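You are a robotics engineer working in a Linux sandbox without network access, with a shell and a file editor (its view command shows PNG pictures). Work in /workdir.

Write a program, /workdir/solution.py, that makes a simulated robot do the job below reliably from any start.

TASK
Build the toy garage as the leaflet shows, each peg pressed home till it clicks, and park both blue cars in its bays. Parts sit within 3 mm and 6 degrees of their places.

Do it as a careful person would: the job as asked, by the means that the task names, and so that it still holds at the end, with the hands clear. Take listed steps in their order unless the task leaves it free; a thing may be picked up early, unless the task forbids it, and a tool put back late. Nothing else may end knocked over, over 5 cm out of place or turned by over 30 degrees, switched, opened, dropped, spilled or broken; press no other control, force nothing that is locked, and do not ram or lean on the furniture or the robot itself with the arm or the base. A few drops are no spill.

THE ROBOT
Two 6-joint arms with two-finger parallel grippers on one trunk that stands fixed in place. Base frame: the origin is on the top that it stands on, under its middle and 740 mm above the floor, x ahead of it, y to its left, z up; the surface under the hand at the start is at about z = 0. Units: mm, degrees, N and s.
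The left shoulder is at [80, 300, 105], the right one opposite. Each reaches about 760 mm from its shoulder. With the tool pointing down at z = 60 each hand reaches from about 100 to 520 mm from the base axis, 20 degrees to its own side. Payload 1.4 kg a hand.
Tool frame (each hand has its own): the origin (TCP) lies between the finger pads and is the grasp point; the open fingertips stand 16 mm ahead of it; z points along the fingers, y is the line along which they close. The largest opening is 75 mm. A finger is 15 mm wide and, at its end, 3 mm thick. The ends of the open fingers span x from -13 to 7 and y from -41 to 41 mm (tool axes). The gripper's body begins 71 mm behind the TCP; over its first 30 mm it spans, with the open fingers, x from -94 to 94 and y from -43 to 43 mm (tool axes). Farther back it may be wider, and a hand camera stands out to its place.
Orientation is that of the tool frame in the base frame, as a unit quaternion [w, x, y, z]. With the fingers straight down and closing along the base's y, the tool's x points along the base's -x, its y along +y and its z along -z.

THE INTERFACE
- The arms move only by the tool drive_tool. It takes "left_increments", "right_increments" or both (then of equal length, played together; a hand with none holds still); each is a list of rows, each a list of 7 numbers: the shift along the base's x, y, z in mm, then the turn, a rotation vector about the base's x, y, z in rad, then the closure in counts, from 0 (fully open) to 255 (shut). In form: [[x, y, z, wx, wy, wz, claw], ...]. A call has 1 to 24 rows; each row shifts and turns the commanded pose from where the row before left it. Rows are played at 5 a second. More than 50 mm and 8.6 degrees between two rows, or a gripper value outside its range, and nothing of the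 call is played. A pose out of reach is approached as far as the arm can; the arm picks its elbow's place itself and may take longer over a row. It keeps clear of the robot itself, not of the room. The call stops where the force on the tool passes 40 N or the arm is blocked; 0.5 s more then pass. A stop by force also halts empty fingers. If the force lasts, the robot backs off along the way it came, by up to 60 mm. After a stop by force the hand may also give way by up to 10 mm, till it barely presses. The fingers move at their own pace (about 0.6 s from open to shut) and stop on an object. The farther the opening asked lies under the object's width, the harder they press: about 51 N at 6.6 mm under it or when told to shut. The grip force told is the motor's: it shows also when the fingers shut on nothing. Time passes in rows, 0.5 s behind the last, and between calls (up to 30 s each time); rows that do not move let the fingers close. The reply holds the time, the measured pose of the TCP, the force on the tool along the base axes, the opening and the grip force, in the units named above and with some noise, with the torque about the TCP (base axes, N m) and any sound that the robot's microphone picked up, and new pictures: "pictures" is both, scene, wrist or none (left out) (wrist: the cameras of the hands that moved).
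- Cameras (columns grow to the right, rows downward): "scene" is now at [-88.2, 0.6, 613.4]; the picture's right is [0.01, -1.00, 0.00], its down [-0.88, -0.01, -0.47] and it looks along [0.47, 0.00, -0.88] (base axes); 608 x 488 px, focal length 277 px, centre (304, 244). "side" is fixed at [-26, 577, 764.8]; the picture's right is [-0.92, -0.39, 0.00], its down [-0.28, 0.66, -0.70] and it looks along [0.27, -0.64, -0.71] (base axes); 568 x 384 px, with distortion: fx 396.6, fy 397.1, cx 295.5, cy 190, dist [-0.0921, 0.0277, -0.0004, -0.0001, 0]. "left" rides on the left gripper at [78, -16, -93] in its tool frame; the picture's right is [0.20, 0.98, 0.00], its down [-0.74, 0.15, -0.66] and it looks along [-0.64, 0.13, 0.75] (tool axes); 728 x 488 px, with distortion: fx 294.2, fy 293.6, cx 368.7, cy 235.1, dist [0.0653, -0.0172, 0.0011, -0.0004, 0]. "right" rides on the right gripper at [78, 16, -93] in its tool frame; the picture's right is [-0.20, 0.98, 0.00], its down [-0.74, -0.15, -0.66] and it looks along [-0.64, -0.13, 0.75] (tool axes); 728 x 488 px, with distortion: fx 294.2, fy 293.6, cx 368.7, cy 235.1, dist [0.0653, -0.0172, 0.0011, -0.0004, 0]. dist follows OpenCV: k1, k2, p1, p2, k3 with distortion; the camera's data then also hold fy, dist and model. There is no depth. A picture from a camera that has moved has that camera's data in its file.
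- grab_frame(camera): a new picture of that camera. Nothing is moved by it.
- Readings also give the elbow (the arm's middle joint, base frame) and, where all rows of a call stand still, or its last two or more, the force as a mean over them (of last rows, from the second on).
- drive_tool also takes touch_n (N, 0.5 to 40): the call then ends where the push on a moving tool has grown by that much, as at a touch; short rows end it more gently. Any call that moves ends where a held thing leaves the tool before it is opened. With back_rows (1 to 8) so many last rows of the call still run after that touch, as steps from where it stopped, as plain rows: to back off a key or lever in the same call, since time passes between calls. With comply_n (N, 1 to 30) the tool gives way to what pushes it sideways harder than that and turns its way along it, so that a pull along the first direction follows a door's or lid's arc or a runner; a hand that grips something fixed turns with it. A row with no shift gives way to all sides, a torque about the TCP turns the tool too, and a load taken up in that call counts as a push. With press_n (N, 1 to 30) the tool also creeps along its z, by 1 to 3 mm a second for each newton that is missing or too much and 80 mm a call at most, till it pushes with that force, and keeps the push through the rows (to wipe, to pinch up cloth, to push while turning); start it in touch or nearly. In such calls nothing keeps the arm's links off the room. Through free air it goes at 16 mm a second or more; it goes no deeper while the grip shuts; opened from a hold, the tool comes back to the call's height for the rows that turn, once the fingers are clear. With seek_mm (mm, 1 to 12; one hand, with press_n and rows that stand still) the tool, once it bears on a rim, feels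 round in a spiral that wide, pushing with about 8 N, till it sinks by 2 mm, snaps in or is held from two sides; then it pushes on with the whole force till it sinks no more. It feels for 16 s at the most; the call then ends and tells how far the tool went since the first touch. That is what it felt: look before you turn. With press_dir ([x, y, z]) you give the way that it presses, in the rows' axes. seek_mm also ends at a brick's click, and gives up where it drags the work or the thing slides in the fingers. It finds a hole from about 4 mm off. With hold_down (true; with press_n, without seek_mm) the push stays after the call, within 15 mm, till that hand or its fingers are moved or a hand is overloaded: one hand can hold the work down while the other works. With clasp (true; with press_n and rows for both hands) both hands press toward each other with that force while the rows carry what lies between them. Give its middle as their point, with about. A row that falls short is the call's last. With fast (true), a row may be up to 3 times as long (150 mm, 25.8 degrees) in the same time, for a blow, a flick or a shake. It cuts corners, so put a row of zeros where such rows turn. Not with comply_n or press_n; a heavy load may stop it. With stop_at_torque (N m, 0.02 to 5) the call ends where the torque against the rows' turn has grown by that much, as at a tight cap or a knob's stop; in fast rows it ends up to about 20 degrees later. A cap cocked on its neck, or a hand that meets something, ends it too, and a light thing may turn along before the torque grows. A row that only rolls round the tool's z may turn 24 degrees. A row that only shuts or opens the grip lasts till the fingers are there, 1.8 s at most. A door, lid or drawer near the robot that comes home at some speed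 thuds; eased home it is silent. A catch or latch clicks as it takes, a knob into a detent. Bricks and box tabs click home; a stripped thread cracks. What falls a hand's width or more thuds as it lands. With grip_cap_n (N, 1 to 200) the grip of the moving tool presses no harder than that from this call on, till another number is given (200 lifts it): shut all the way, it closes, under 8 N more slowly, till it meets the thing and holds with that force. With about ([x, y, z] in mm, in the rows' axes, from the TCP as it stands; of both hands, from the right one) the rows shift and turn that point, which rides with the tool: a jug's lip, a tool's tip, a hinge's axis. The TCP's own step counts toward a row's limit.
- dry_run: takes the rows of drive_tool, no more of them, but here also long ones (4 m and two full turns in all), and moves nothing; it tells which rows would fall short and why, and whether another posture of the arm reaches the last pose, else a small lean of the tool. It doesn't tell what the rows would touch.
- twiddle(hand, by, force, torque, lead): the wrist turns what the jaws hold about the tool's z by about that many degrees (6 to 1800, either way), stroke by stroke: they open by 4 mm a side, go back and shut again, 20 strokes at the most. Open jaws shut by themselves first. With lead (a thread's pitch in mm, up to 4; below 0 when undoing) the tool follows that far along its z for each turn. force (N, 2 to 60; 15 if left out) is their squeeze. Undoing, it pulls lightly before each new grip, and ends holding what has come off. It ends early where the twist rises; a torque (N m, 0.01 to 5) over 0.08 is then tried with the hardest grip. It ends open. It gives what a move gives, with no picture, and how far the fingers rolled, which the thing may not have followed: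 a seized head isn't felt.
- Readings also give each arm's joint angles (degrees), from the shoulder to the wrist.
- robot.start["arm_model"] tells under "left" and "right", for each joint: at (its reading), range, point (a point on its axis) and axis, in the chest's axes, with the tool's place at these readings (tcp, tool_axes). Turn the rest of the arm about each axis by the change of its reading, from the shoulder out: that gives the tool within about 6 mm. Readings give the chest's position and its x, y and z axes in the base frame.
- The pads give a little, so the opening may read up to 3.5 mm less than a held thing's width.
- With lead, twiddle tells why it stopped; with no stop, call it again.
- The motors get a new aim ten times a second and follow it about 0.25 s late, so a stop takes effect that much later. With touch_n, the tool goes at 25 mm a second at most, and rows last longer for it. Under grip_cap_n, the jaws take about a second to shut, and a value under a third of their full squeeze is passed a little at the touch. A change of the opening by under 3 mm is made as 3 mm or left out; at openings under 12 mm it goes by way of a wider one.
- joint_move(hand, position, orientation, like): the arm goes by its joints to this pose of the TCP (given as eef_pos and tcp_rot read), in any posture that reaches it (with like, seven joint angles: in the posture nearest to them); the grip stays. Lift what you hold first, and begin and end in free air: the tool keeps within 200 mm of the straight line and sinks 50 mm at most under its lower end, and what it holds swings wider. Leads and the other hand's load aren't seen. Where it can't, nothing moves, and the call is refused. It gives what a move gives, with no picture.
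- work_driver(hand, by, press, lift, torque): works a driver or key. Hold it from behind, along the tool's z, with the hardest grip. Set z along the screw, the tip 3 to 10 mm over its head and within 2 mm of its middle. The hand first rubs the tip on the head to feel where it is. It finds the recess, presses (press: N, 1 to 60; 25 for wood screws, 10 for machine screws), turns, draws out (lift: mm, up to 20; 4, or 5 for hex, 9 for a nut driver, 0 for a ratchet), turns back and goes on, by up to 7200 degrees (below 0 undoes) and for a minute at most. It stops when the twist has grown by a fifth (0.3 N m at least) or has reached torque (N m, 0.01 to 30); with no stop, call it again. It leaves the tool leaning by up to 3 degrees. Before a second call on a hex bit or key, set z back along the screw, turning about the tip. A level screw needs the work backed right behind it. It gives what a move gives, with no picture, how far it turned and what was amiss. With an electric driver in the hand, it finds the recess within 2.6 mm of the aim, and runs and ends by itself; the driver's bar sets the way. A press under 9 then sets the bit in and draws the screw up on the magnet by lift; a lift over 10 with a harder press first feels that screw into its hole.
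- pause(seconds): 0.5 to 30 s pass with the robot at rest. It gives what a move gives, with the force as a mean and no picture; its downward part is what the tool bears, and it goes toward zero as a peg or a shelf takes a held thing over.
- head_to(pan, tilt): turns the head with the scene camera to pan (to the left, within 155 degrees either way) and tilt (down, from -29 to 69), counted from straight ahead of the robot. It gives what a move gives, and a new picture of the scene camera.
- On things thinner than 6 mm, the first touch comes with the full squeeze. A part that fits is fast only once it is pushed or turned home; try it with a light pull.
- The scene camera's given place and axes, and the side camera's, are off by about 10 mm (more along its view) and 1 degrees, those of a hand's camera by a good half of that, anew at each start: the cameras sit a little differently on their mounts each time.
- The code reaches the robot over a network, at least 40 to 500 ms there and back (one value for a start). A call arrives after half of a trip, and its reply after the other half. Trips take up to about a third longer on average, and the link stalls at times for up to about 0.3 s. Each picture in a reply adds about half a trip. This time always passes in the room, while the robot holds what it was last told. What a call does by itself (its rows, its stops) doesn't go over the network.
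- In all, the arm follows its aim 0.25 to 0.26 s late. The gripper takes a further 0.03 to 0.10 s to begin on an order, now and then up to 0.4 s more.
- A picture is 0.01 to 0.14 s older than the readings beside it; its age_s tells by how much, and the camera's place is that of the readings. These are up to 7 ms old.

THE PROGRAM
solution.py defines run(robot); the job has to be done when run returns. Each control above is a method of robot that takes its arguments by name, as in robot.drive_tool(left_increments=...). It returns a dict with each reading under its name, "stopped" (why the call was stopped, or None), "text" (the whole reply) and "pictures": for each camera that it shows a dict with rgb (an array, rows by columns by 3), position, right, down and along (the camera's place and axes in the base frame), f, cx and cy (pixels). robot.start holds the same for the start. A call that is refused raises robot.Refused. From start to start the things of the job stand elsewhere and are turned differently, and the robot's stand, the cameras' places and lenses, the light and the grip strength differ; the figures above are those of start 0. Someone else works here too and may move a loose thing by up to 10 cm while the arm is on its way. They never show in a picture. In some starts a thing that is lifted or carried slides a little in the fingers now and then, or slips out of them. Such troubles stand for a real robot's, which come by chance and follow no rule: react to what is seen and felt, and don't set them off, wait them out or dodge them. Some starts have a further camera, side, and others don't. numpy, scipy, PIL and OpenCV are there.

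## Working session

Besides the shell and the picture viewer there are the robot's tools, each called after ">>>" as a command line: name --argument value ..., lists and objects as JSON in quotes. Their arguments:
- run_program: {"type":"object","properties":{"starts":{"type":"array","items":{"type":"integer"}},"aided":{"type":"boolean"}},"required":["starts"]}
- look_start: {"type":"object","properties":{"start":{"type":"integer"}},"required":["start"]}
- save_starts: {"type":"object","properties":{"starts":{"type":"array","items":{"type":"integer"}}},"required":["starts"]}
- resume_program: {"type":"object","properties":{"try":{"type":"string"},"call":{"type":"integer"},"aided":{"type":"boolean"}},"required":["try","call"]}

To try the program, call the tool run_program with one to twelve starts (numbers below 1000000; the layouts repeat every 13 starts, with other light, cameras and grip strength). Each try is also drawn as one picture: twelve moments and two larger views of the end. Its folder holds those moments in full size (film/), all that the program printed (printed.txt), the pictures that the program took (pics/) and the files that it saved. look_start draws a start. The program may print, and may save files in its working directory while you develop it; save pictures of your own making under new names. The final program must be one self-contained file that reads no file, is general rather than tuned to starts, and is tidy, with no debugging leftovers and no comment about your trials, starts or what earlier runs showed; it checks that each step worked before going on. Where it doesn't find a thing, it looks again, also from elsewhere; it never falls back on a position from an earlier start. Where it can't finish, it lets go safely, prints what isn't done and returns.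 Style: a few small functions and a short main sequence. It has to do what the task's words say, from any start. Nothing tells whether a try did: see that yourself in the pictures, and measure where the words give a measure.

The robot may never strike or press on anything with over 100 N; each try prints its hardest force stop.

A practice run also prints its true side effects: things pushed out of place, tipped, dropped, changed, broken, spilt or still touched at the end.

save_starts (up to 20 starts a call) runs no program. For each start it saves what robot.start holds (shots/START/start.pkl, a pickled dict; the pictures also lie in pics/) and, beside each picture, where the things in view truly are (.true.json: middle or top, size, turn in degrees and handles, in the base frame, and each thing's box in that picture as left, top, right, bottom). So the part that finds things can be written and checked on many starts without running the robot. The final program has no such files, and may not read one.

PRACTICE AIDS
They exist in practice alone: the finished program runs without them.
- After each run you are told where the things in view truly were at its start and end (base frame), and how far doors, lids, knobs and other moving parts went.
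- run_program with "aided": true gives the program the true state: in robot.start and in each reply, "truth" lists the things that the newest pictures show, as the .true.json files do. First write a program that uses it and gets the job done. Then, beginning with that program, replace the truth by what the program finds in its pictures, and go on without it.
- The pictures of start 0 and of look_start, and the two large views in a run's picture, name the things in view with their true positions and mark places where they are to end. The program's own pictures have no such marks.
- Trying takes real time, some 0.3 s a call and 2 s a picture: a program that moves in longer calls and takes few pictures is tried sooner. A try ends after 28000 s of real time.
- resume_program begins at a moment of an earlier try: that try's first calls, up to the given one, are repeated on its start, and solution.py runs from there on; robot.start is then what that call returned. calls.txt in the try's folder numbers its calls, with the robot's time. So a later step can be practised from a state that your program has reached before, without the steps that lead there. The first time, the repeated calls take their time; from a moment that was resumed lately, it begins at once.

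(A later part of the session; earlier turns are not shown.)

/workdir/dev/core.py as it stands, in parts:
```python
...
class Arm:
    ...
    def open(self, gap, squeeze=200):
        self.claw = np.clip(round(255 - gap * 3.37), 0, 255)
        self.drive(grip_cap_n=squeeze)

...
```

>>> run_program --starts '[100,101,102,103,104,105,106,107,108,109]'

```text
start 100: the program ran to its end; ended at 1760 s after 1339 calls; force stops 0; side effects: none; picture: runs/036_start100/film.png
truly, at the start (base frame, mm): garage base middle [220.0, -85.0, 12.0], turned -166.0 degrees; parking deck middle [372.0, 169.0, 25.0], turned -93.0 degrees; mini coupe middle [234.0, -312.0, 17.0], turned -151.0 degrees; mini coupe middle [240.0, -455.0, 17.0], turned -90.0 degrees; fuel pump middle [400.0, -434.0, 27.0], turned -90.0 degrees; fuel pump middle [383.0, -481.0, 12.0], turned 35.0 degrees; pillar middle [465.0, -318.0, 45.0], turned -90.0 degrees; pillar middle [465.0, -376.0, 45.0], turned -90.0 degrees; pillar middle [465.0, -434.0, 45.0], turned -90.0 degrees; pillar middle [465.0, -492.0, 45.0], turned -90.0 degrees; garage ramp middle [227.0, 176.0, 45.0], turned -93.0 degrees; lamp post middle [400.0, -318.0, 38.0], turned -90.0 degrees; lamp post middle [400.0, -376.0, 38.0], turned -90.0 degrees; parking sign middle [330.0, -492.0, 36.0], turned -90.0 degrees; railing middle [320.0, -429.0, 9.0], turned -123.0 degrees; railing middle [126.0, -441.0, 5.0], turned 49.0 degrees
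truly, at the end (base frame, mm): garage base middle [219.0, -84.0, 12.0], turned -166.0 degrees; parking deck middle [279.0, -69.0, 95.0], turned -166.0 degrees; mini coupe middle [286.0, -102.0, 103.0], turned -166.0 degrees; mini coupe middle [270.0, -37.0, 103.0], turned -167.0 degrees; fuel pump middle [302.0, -64.0, 37.0], turned 14.0 degrees; fuel pump middle [255.0, -75.0, 37.0], turned -166.0 degrees; pillar middle [354.0, -121.0, 55.0], turned 104.0 degrees; pillar middle [322.0, 11.0, 55.0], turned -76.0 degrees; pillar middle [236.0, -150.0, 55.0], turned 14.0 degrees; pillar middle [203.0, -18.0, 55.0], turned 14.0 degrees; garage ramp middle [145.0, -103.0, 55.0], turned -166.0 degrees; lamp post middle [349.0, -94.0, 124.0], turned -75.0 degrees; lamp post middle [329.0, -14.0, 124.0], turned 105.0 degrees; parking sign middle [339.0, -54.0, 122.0], turned 14.0 degrees; railing middle [296.0, -139.0, 102.0], turned 14.0 degrees; railing middle [261.0, 0.0, 102.0], turned -165.0 degrees
a railing goes down without a click
The garage is built and both cars are parked.

start 101: the program ran to its end; ended at 1947 s after 1243 calls; force stops 0; side effects: none; picture: runs/036_start101/film.png
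truly, at the start (base frame, mm): garage base middle [333.0, 193.0, 12.0], turned 86.0 degrees; parking deck middle [380.0, 491.0, 25.0], turned -172.0 degrees; mini coupe middle [233.0, -36.0, 17.0], turned -136.0 degrees; mini coupe middle [68.0, -142.0, 13.0], turned 126.0 degrees; fuel pump middle [376.0, -143.0, 12.0], turned 85.0 degrees; fuel pump middle [414.0, -168.0, 12.0], turned -63.0 degrees; pillar middle [465.0, -18.0, 45.0], turned -90.0 degrees; pillar middle [465.0, -76.0, 45.0], turned -90.0 degrees; pillar middle [465.0, -134.0, 45.0], turned -90.0 degrees; pillar middle [465.0, -192.0, 45.0], turned -90.0 degrees; garage ramp middle [255.0, 489.0, 45.0], turned -90.0 degrees; lamp post middle [400.0, -18.0, 38.0], turned -90.0 degrees; lamp post middle [400.0, -76.0, 38.0], turned -90.0 degrees; parking sign middle [330.0, -192.0, 36.0], turned -90.0 degrees; railing middle [346.0, -15.0, 9.0], turned 157.0 degrees; railing middle [278.0, -121.0, 9.0], turned 143.0 degrees
truly, at the end (base frame, mm): garage base middle [333.0, 193.0, 12.0], turned 86.0 degrees; parking deck middle [329.0, 133.0, 95.0], turned 86.0 degrees; mini coupe middle [362.0, 130.0, 103.0], turned 87.0 degrees; mini coupe middle [294.0, 135.0, 103.0], turned 87.0 degrees; fuel pump middle [331.0, 156.0, 37.0], turned 86.0 degrees; fuel pump middle [327.0, 109.0, 37.0], turned 86.0 degrees; pillar middle [401.0, 188.0, 55.0], turned 176.0 degrees; pillar middle [265.0, 198.0, 55.0], turned 176.0 degrees; pillar middle [392.0, 67.0, 55.0], turned -5.0 degrees; pillar middle [256.0, 77.0, 55.0], turned -94.0 degrees; garage ramp middle [339.0, 270.0, 55.0], turned 85.0 degrees; lamp post middle [366.0, 68.0, 124.0], turned -4.0 degrees; lamp post middle [284.0, 74.0, 124.0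], turned -93.0 degrees; parking sign middle [325.0, 71.0, 122.0], turned -94.0 degrees; railing middle [257.0, 137.0, 102.0], turned 87.0 degrees; railing middle [401.0, 128.0, 102.0], turned 86.0 degrees
a pump is not where it was
a railing is not where it was
The garage is built and both cars are parked.

start 102: the program ran to its end; ended at 3016 s after 1789 calls; force stops 0; side effects: none; picture: runs/036_start102/film.png
truly, at the start (base frame, mm): garage base middle [265.0, -189.0, 12.0], turned 82.0 degrees; parking deck middle [400.0, 90.0, 25.0], turned -90.0 degrees; mini coupe middle [240.0, -450.0, 17.0], turned -90.0 degrees; mini coupe middle [46.0, -577.0, 13.0], turned -137.0 degrees; fuel pump middle [260.0, -362.0, 8.0], turned 91.0 degrees; fuel pump middle [362.0, -535.0, 12.0], turned 145.0 degrees; pillar middle [465.0, -418.0, 45.0], turned -90.0 degrees; pillar middle [465.0, -476.0, 45.0], turned -90.0 degrees; pillar middle [465.0, -534.0, 45.0], turned -90.0 degrees; pillar middle [465.0, -592.0, 45.0], turned -90.0 degrees; garage ramp middle [243.0, 96.0, 28.0], turned -89.0 degrees; lamp post middle [400.0, -418.0, 38.0], turned -90.0 degrees; lamp post middle [400.0, -476.0, 38.0], turned -90.0 degrees; parking sign middle [330.0, -592.0, 36.0], turned -90.0 degrees; railing middle [360.0, -440.0, 9.0], turned 100.0 degrees; railing middle [127.0, -459.0, 5.0], turned -47.0 degrees
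truly, at the end (base frame, mm): garage base middle [264.0, -189.0, 12.0], turned 82.0 degrees; parking deck middle [256.0, -250.0, 95.0], turned 82.0 degrees; mini coupe middle [289.0, -255.0, 103.0], turned 82.0 degrees; mini coupe middle [222.0, -243.0, 103.0], turned -98.0 degrees; fuel pump middle [252.0, -273.0, 37.0], turned 82.0 degrees; fuel pump middle [259.0, -226.0, 37.0], turned 81.0 degrees; pillar middle [314.0, -319.0, 55.0], turned -98.0 degrees; pillar middle [332.0, -199.0, 55.0], turned 82.0 degrees; pillar middle [197.0, -179.0, 55.0], turned -98.0 degrees; pillar middle [180.0, -300.0, 55.0], turned -8.0 degrees; garage ramp middle [275.0, -113.0, 55.0], turned 82.0 degrees; lamp post middle [287.0, -317.0, 124.0], turned -98.0 degrees; lamp post middle [206.0, -305.0, 124.0], turned -98.0 degrees; parking sign middle [247.0, -311.0, 122.0], turned -98.0 degrees; railing middle [327.0, -260.0, 102.0], turned -98.0 degrees; railing middle [184.0, -239.0, 102.0], turned 82.0 degrees
the left hand does not see what it is to take
the left hand does not see what it is to take
the left hand does not see what it is to take
the right hand does not see what it is to take
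the right hand has missed
a car is not where it was
the right hand does not see what it is to take
The garage is built and both cars are parked.

start 103: the program ran to its end; ended at 1519 s after 1191 calls; force stops 0; side effects: none; picture: runs/036_start103/film.png
truly, at the start (base frame, mm): garage base middle [308.0, -191.0, 12.0], turned -149.0 degrees; parking deck middle [400.0, 90.0, 25.0], turned -90.0 degrees; mini coupe middle [240.0, -450.0, 17.0], turned -90.0 degrees; mini coupe middle [70.0, -558.0, 13.0], turned 90.0 degrees; fuel pump middle [414.0, -522.0, 12.0], turned 8.0 degrees; fuel pump middle [351.0, -556.0, 12.0], turned 98.0 degrees; pillar middle [465.0, -418.0, 45.0], turned -90.0 degrees; pillar middle [465.0, -476.0, 45.0], turned -90.0 degrees; pillar middle [465.0, -534.0, 45.0], turned -90.0 degrees; pillar middle [465.0, -592.0, 45.0], turned -90.0 degrees; garage ramp middle [255.0, 89.0, 45.0], turned -90.0 degrees; lamp post middle [400.0, -418.0, 38.0], turned -90.0 degrees; lamp post middle [400.0, -476.0, 38.0], turned -90.0 degrees; parking sign middle [330.0, -592.0, 36.0], turned -90.0 degrees; railing middle [342.0, -470.0, 16.0], turned -90.0 degrees; railing middle [227.0, -518.0, 9.0], turned -70.0 degrees
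truly, at the end (base frame, mm): garage base middle [305.0, -192.0, 12.0], turned -149.0 degrees; parking deck middle [358.0, -160.0, 95.0], turned -149.0 degrees; mini coupe middle [341.0, -131.0, 103.0], turned -149.0 degrees; mini coupe middle [376.0, -190.0, 103.0], turned -149.0 degrees; fuel pump middle [337.0, -172.0, 37.0], turned 31.0 degrees; fuel pump middle [378.0, -147.0, 37.0], turned -149.0 degrees; pillar middle [341.0, -250.0, 55.0], turned 31.0 degrees; pillar middle [445.0, -186.0, 55.0], turned 121.0 degrees; pillar middle [374.0, -70.0, 55.0], turned 31.0 degrees; pillar middle [270.0, -134.0, 55.0], turned 32.0 degrees; garage ramp middle [240.0, -232.0, 55.0], turned -148.0 degrees; lamp post middle [390.0, -93.0, 124.0], turned -149.0 degrees; lamp post middle [433.0, -163.0, 124.0], turned 121.0 degrees; parking sign middle [411.0, -128.0, 122.0], turned 31.0 degrees; railing middle [396.0, -222.0, 102.0], turned 31.0 degrees; railing middle [321.0, -99.0, 102.0], turned 31.0 degrees
The garage is built and both cars are parked.

start 104: the program ran to its end; ended at 1600 s after 1127 calls; force stops 0; side effects: none; picture: runs/036_start104/film.png
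truly, at the start (base frame, mm): garage base middle [253.0, -2.0, 12.0], turned 46.0 degrees; parking deck middle [399.0, 291.0, 25.0], turned -90.0 degrees; mini coupe middle [240.0, -250.0, 17.0], turned -90.0 degrees; mini coupe middle [242.0, -386.0, 17.0], turned -132.0 degrees; fuel pump middle [361.0, -336.0, 12.0], turned -78.0 degrees; fuel pump middle [400.0, -392.0, 27.0], turned -90.0 degrees; pillar middle [465.0, -218.0, 45.0], turned -90.0 degrees; pillar middle [465.0, -276.0, 45.0], turned -90.0 degrees; pillar middle [465.0, -334.0, 45.0], turned -90.0 degrees; pillar middle [465.0, -392.0, 45.0], turned -90.0 degrees; garage ramp middle [254.0, 289.0, 45.0], turned -90.0 degrees; lamp post middle [400.0, -218.0, 38.0], turned -90.0 degrees; lamp post middle [400.0, -276.0, 38.0], turned -90.0 degrees; parking sign middle [330.0, -392.0, 36.0], turned -90.0 degrees; railing middle [328.0, -234.0, 9.0], turned 103.0 degrees; railing middle [294.0, -270.0, 16.0], turned -90.0 degrees
truly, at the end (base frame, mm): garage base middle [253.0, -3.0, 12.0], turned 46.0 degrees; parking deck middle [210.0, -47.0, 95.0], turned 46.0 degrees; mini coupe middle [234.0, -70.0, 103.0], turned 45.0 degrees; mini coupe middle [186.0, -24.0, 103.0], turned 46.0 degrees; fuel pump middle [194.0, -64.0, 37.0], turned -135.0 degrees; fuel pump middle [227.0, -29.0, 37.0], turned 45.0 degrees; pillar middle [216.0, -138.0, 55.0], turned 135.0 degrees; pillar middle [119.0, -43.0, 55.0], turned 46.0 degrees; pillar middle [302.0, -51.0, 55.0], turned -134.0 degrees; pillar middle [205.0, 45.0, 55.0], turned 135.0 degrees; garage ramp middle [307.0, 52.0, 55.0], turned 45.0 degrees; lamp post middle [138.0, -63.0, 124.0], turned 45.0 degrees; lamp post middle [196.0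, -120.0, 124.0], turned 46.0 degrees; parking sign middle [167.0, -92.0, 122.0], turned 45.0 degrees; railing middle [159.0, 3.0, 102.0], turned 46.0 degrees; railing middle [262.0, -97.0, 102.0], turned -134.0 degrees
The garage is built and both cars are parked.

start 105: the program ran to its end; ended at 1719 s after 1396 calls; force stops 0; side effects: none; picture: runs/036_start105/film.png
truly, at the start (base frame, mm): garage base middle [321.0, 208.0, 12.0], turned -162.0 degrees; parking deck middle [386.0, 450.0, 25.0], turned -177.0 degrees; mini coupe middle [240.0, -50.0, 17.0], turned -90.0 degrees; mini coupe middle [142.0, -171.0, 13.0], turned 89.0 degrees; fuel pump middle [389.0, -128.0, 12.0], turned 115.0 degrees; fuel pump middle [380.0, 33.0, 11.0], turned -90.0 degrees; pillar middle [465.0, -18.0, 45.0], turned -90.0 degrees; pillar middle [465.0, -76.0, 45.0], turned -90.0 degrees; pillar middle [465.0, -134.0, 45.0], turned -90.0 degrees; pillar middle [465.0, -192.0, 45.0], turned -90.0 degrees; garage ramp middle [255.0, 489.0, 45.0], turned -90.0 degrees; lamp post middle [400.0, -18.0, 38.0], turned -90.0 degrees; lamp post middle [400.0, -76.0, 38.0], turned -90.0 degrees; parking sign middle [330.0, -192.0, 36.0], turned -90.0 degrees; railing middle [325.0, -41.0, 9.0], turned 12.0 degrees; railing middle [251.0, -164.0, 9.0], turned 155.0 degrees
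truly, at the end (base frame, mm): garage base middle [321.0, 207.0, 12.0], turned -162.0 degrees; parking deck middle [379.0, 224.0, 95.0], turned -162.0 degrees; mini coupe middle [368.0, 257.0, 103.0], turned -162.0 degrees; mini coupe middle [388.0, 191.0, 103.0], turned -164.0 degrees; fuel pump middle [402.0, 232.0, 37.0], turned -162.0 degrees; fuel pump middle [356.0, 218.0, 37.0], turned 18.0 degrees; pillar middle [458.0, 179.0, 55.0], turned -163.0 degrees; pillar middle [416.0, 308.0, 55.0], turned -162.0 degrees; pillar middle [341.0, 142.0, 55.0], turned 17.0 degrees; pillar middle [300.0, 271.0, 55.0], turned -72.0 degrees; garage ramp middle [248.0, 183.0, 55.0], turned -162.0 degrees; lamp post middle [450.0, 204.0, 124.0], turned -73.0 degrees; lamp post middle [425.0, 282.0, 124.0], turned -162.0 degrees; parking sign middle [438.0, 243.0, 122.0], turned -163.0 degrees; railing middle [400.0, 156.0, 102.0], turned -162.0 degrees; railing middle [357.0, 293.0, 102.0], turned 18.0 degrees
a base is not where it was
the left hand has met something
The garage is built and both cars are parked.

start 106: the program ran to its end; ended at 2319 s after 1422 calls; force stops 0; side effects: none; picture: runs/036_start106/film.png
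truly, at the start (base frame, mm): garage base middle [393.0, 190.0, 12.0], turned -98.0 degrees; parking deck middle [400.0, 490.0, 25.0], turned -90.0 degrees; mini coupe middle [240.0, -50.0, 17.0], turned -90.0 degrees; mini coupe middle [263.0, -195.0, 17.0], turned -32.0 degrees; fuel pump middle [385.0, -121.0, 12.0], turned -178.0 degrees; fuel pump middle [412.0, -214.0, 13.0], turned 94.0 degrees; pillar middle [465.0, -18.0, 45.0], turned -90.0 degrees; pillar middle [465.0, -76.0, 45.0], turned -90.0 degrees; pillar middle [465.0, -134.0, 45.0], turned -90.0 degrees; pillar middle [465.0, -192.0, 45.0], turned -90.0 degrees; garage ramp middle [252.0, 516.0, 28.0], turned -77.0 degrees; lamp post middle [400.0, -18.0, 38.0], turned -90.0 degrees; lamp post middle [400.0, -76.0, 38.0], turned -90.0 degrees; parking sign middle [330.0, -192.0, 36.0], turned -90.0 degrees; railing middle [202.0, 40.0, 5.0], turned -1.0 degrees; railing middle [220.0, -126.0, 9.0], turned 100.0 degrees
truly, at the end (base frame, mm): garage base middle [392.0, 191.0, 12.0], turned -98.0 degrees; parking deck middle [401.0, 251.0, 95.0], turned -98.0 degrees; mini coupe middle [434.0, 245.0, 103.0], turned -98.0 degrees; mini coupe middle [368.0, 256.0, 103.0], turned -100.0 degrees; fuel pump middle [404.0, 275.0, 37.0], turned 82.0 degrees; fuel pump middle [397.0, 228.0, 37.0], turned 81.0 degrees; pillar middle [477.0, 302.0, 55.0], turned -8.0 degrees; pillar middle [459.0, 181.0, 55.0], turned -9.0 degrees; pillar middle [342.0, 321.0, 55.0], turned -9.0 degrees; pillar middle [325.0, 201.0, 55.0], turned -99.0 degrees; garage ramp middle [381.0, 115.0, 55.0], turned -98.0 degrees; lamp post middle [450.0, 306.0, 124.0], turned -9.0 degrees; lamp post middle [369.0, 318.0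, 124.0], turned -9.0 degrees; parking sign middle [410.0, 312.0, 122.0], turned 82.0 degrees; railing middle [472.0, 240.0, 102.0], turned -98.0 degrees; railing middle [329.0, 261.0, 102.0], turned 82.0 degrees
a railing is not where it was
a railing goes down without a click
The garage is built and both cars are parked.

start 107: the program ran to its end; ended at 2252 s after 1721 calls; force stops 0; side effects: none; picture: runs/036_start107/film.png
truly, at the start (base frame, mm): garage base middle [322.0, 212.0, 12.0], turned -16.0 degrees; parking deck middle [378.0, 489.0, 25.0], turned -90.0 degrees; mini coupe middle [221.0, -19.0, 17.0], turned -102.0 degrees; mini coupe middle [240.0, -155.0, 17.0], turned -90.0 degrees; fuel pump middle [391.0, -142.0, 12.0], turned -166.0 degrees; fuel pump middle [400.0, -192.0, 27.0], turned -90.0 degrees; pillar middle [465.0, -18.0, 45.0], turned -90.0 degrees; pillar middle [465.0, -76.0, 45.0], turned -90.0 degrees; pillar middle [465.0, -134.0, 45.0], turned -90.0 degrees; pillar middle [465.0, -192.0, 45.0], turned -90.0 degrees; garage ramp middle [233.0, 489.0, 45.0], turned -90.0 degrees; lamp post middle [400.0, -18.0, 38.0], turned -90.0 degrees; lamp post middle [400.0, -76.0, 38.0], turned -90.0 degrees; parking sign middle [330.0, -192.0, 36.0], turned -90.0 degrees; railing middle [330.0, -12.0, 9.0], turned 162.0 degrees; railing middle [295.0, -129.0, 9.0], turned 93.0 degrees
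truly, at the end (base frame, mm): garage base middle [322.0, 216.0, 12.0], turned -17.0 degrees; parking deck middle [265.0, 235.0, 95.0], turned -17.0 degrees; mini coupe middle [255.0, 203.0, 103.0], turned -18.0 degrees; mini coupe middle [275.0, 267.0, 103.0], turned -17.0 degrees; fuel pump middle [287.0, 227.0, 37.0], turned 163.0 degrees; fuel pump middle [241.0, 242.0, 37.0], turned 162.0 degrees; pillar middle [343.0, 281.0, 55.0], turned -17.0 degrees; pillar middle [302.0, 151.0, 55.0], turned -18.0 degrees; pillar middle [226.0, 317.0, 55.0], turned -18.0 degrees; pillar middle [186.0, 188.0, 55.0], turned -107.0 degrees; garage ramp middle [396.0, 194.0, 55.0], turned -17.0 degrees; lamp post middle [218.0, 293.0, 124.0], turned -17.0 degrees; lamp post middle [194.0, 214.0, 124.0], turned -107.0 degrees; parking sign middle [206.0, 253.0, 122.0], turned -17.0 degrees; railing middle [244.0, 166.0, 102.0], turned -17.0 degrees; railing middle [286.0, 304.0, 102.0], turned 163.0 degrees
a pump is not where it was
a pillar cannot be seated as it is held
The garage is built and both cars are parked.

start 108: the program ran to its end; ended at 1745 s after 1369 calls; force stops 0; side effects: none; picture: runs/036_start108/film.png
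truly, at the start (base frame, mm): garage base middle [302.0, 201.0, 12.0], turned -90.0 degrees; parking deck middle [379.0, 479.0, 25.0], turned -90.0 degrees; mini coupe middle [240.0, -50.0, 17.0], turned -90.0 degrees; mini coupe middle [287.0, -126.0, 17.0], turned -93.0 degrees; fuel pump middle [363.0, -5.0, 12.0], turned 68.0 degrees; fuel pump middle [369.0, -116.0, 12.0], turned 88.0 degrees; pillar middle [465.0, -18.0, 45.0], turned -90.0 degrees; pillar middle [465.0, -76.0, 45.0], turned -90.0 degrees; pillar middle [465.0, -134.0, 45.0], turned -90.0 degrees; pillar middle [465.0, -192.0, 45.0], turned -90.0 degrees; garage ramp middle [234.0, 479.0, 45.0], turned -90.0 degrees; lamp post middle [400.0, -18.0, 38.0], turned -90.0 degrees; lamp post middle [400.0, -76.0, 38.0], turned -90.0 degrees; parking sign middle [330.0, -192.0, 36.0], turned -90.0 degrees; railing middle [335.0, -96.0, 9.0], turned 85.0 degrees; railing middle [66.0, -144.0, 5.0], turned 70.0 degrees
truly, at the end (base frame, mm): garage base middle [301.0, 200.0, 12.0], turned -89.0 degrees; parking deck middle [300.0, 260.0, 95.0], turned -89.0 degrees; mini coupe middle [334.0, 262.0, 103.0], turned -89.0 degrees; mini coupe middle [268.0, 260.0, 103.0], turned -89.0 degrees; fuel pump middle [300.0, 285.0, 37.0], turned 90.0 degrees; fuel pump middle [301.0, 237.0, 37.0], turned -90.0 degrees; pillar middle [369.0, 200.0, 55.0], turned -180.0 degrees; pillar middle [368.0, 322.0, 55.0], turned -179.0 degrees; pillar middle [233.0, 199.0, 55.0], turned -90.0 degrees; pillar middle [232.0, 321.0, 55.0], turned -180.0 degrees; garage ramp middle [302.0, 123.0, 55.0], turned -90.0 degrees; lamp post middle [340.0, 323.0, 124.0], turned 0.0 degrees; lamp post middle [258.0, 322.0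, 124.0], turned 1.0 degrees; parking sign middle [299.0, 322.0, 122.0], turned 90.0 degrees; railing middle [228.0, 259.0, 102.0], turned 91.0 degrees; railing middle [372.0, 262.0, 102.0], turned 90.0 degrees
a car stands askew
The garage is built and both cars are parked.

start 109: the program ran to its end; ended at 1412 s after 1226 calls; force stops 0; side effects: none; picture: runs/036_start109/film.png
truly, at the start (base frame, mm): garage base middle [311.0, 198.0, 12.0], turned -176.0 degrees; parking deck middle [384.0, 490.0, 25.0], turned 83.0 degrees; mini coupe middle [240.0, -50.0, 17.0], turned -90.0 degrees; mini coupe middle [246.0, -187.0, 17.0], turned 11.0 degrees; fuel pump middle [277.0, 41.0, 8.0], turned -106.0 degrees; fuel pump middle [315.0, -155.0, 12.0], turned -86.0 degrees; pillar middle [465.0, -18.0, 45.0], turned -90.0 degrees; pillar middle [465.0, -76.0, 45.0], turned -90.0 degrees; pillar middle [465.0, -134.0, 45.0], turned -90.0 degrees; pillar middle [465.0, -192.0, 45.0], turned -90.0 degrees; garage ramp middle [228.0, 510.0, 45.0], turned -85.0 degrees; lamp post middle [400.0, -18.0, 38.0], turned -90.0 degrees; lamp post middle [400.0, -76.0, 38.0], turned -90.0 degrees; parking sign middle [330.0, -192.0, 36.0], turned -90.0 degrees; railing middle [342.0, -70.0, 16.0], turned -90.0 degrees; railing middle [294.0, -70.0, 16.0], turned -90.0 degrees
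truly, at the end (base frame, mm): garage base middle [310.0, 200.0, 12.0], turned -175.0 degrees; parking deck middle [371.0, 205.0, 95.0], turned -175.0 degrees; mini coupe middle [374.0, 170.0, 103.0], turned -175.0 degrees; mini coupe middle [367.0, 237.0, 103.0], turned -174.0 degrees; fuel pump middle [347.0, 203.0, 37.0], turned 5.0 degrees; fuel pump middle [395.0, 207.0, 37.0], turned 5.0 degrees; pillar middle [437.0, 142.0, 55.0], turned -175.0 degrees; pillar middle [426.0, 278.0, 55.0], turned -86.0 degrees; pillar middle [316.0, 132.0, 55.0], turned -86.0 degrees; pillar middle [305.0, 268.0, 55.0], turned 95.0 degrees; garage ramp middle [234.0, 194.0, 55.0], turned -175.0 degrees; lamp post middle [436.0, 170.0, 124.0], turned -175.0 degrees; lamp post middle [429.0, 251.0, 124.0], turned -85.0 degrees; parking sign middle [433.0, 211.0, 122.0], turned -175.0 degrees; railing middle [365.0, 277.0, 102.0], turned 6.0 degrees; railing middle [378.0, 133.0, 102.0], turned 5.0 degrees
The garage is built and both cars are parked.
```

```bash
cd /workdir; ls runs/036_start102 runs/036_start102/film; ls runs/036_start102/pics | wc -l; ls runs/036_start102/pics | tail -50 | grep png | tr '\n' ' '
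```

```text
runs/036_start102:
calls.txt
film
film.png
pics
printed.txt
solution.py

runs/036_start102/film:
00_0s.png
01_69s.png
02_122s.png
03_293s.png
04_563s.png
05_773s.png
06_1060s.png
07_1304s.png
08_1788s.png
09_2442s.png
10_2714s.png
11_3016s.png
412
```

View /workdir/runs/036_start102/film.png

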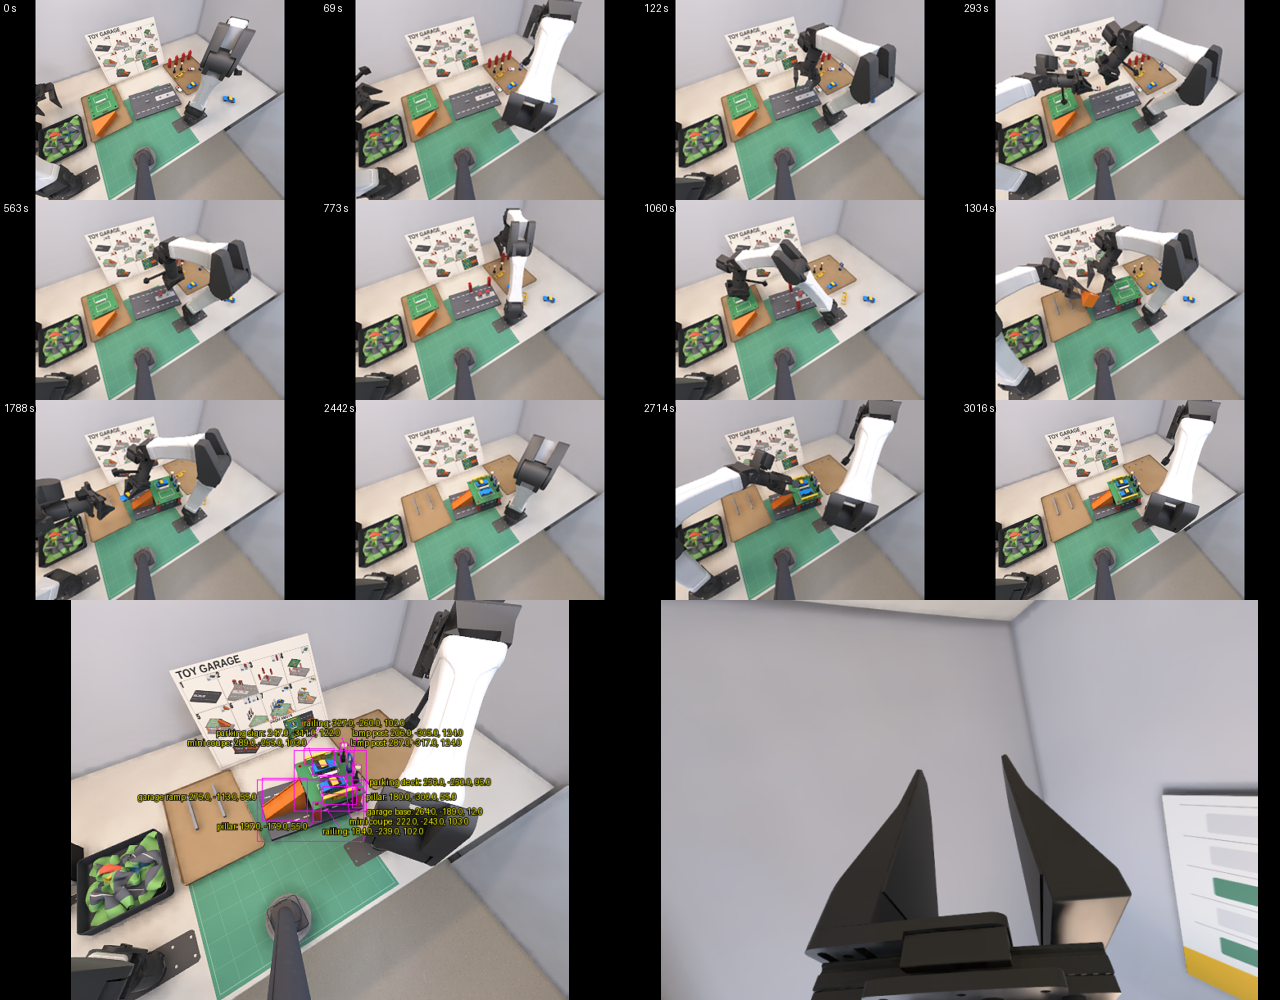

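```bash
cd /workdir && python - <<'E'
import os
d='runs/036_start102'
t={int(l.split()[0]):float(l.split()[1]) for l in open(d+'/calls.txt')}
fs=sorted((f for f in os.listdir(d+'/pics') if f.endswith('png')),key=lambda f:int(f.split('_')[0]))
print(len(fs),[(f[:-4],t.get(int(f.split('_')[0]))) for f in fs if 1650<t.get(int(f.split('_')[0]),0)<2700])
E
cat mont.py
```

```text
206 [('1011_right', 1650.3), ('1025_right', 1674.5), ('1029_right', 1679.4), ('1033_right', 1686.1), ('1056_right', 1728.0), ('1060_right', 1733.5), ('1076_right', 1763.3), ('1082_right', 1773.9), ('1086_right', 1779.0), ('1098_right', 1799.9), ('1107_right', 1817.9), ('1111_right', 1822.4), ('1125_right', 1849.2), ('1131_right', 1855.0), ('1137_left', 1866.1), ('1141_left', 1873.1), ('1151_right', 1887.0), ('1158_left', 1895.4), ('1166_right', 1910.5), ('1174_left', 1924.0), ('1204_right', 1973.5), ('1208_right', 1980.1), ('1225_right', 2012.0), ('1231_right', 2020.1), ('1237_left', 2028.6), ('1241_left', 2032.1), ('1261_left', 2064.9), ('1265_left', 2071.4), ('1271_right', 2080.3), ('1275_right', 2085.9), ('1284_left', 2096.9), ('1290_right', 2112.3), ('1294_right', 2119.0), ('1320_left', 2157.3), ('1328_right', 2196.8), ('1332_right', 2204.2), ('1355_right', 2241.6), ('1363_left', 2256.2), ('1369_left', 2264.1), ('1371_right', 2267.9), ('1375_left', 2272.0), ('1377_right', 2273.9), ('1389_right', 2299.6), ('1400_right', 2317.1), ('1404_right', 2321.6), ('1418_right', 2346.9), ('1422_right', 2356.3), ('1428_left', 2364.9), ('1432_left', 2370.2), ('1452_left', 2408.8), ('1456_left', 2412.7), ('1464_right', 2425.5), ('1468_right', 2430.3), ('1487_right', 2461.6), ('1493_right', 2474.2), ('1497_right', 2479.7), ('1526_right', 2529.4), ('1530_right', 2535.9), ('1549_right', 2568.9), ('1555_right', 2577.3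), ('1561_left', 2585.8), ('1565_left', 2593.8), ('1587_left', 2633.9), ('1591_left', 2645.3), ('1597_right', 2663.3), ('1601_right', 2670.0)]
import sys, cv2, numpy as np
out, cols, scale = sys.argv[1], int(sys.argv[2]), float(sys.argv[3])
ims=[]
for f in sys.argv[4:]:
    im=cv2.imread(f); im=cv2.resize(im,None,fx=scale,fy=scale,interpolation=cv2.INTER_AREA if scale<1 else cv2.INTER_CUBIC)
    cv2.putText(im,f.split('/')[-1][:-4],(5,20),0,0.6,(0,0,255),2); ims.append(im)
H=max(i.shape[0] for i in ims);W=max(i.shape[1] for i in ims)
ims=[cv2.copyMakeBorder(i,0,H-i.shape[0],0,W-i.shape[1],0) for i in ims]
while len(ims)%cols: ims.append(ims[0]*0)
cv2.imwrite(out,np.vstack([np.hstack(ims[k:k+cols]) for k in range(0,len(ims),cols)]))
```

```bash
cd /workdir/runs/036_start102/pics && python /workdir/mont.py /workdir/tmp/m.png 4 0.5 1107_right.png 1111_right.png 1125_right.png 1137_left.png 1141_left.png 1158_left.png 1174_left.png 1204_right.png 1208_right.png 1237_left.png 1271_right.png 1290_right.png 1320_left.png 1328_right.png 1355_right.png 1371_right.png 1377_right.png 1389_right.png 1400_right.png 1404_right.png
```

```text
(no output)
```

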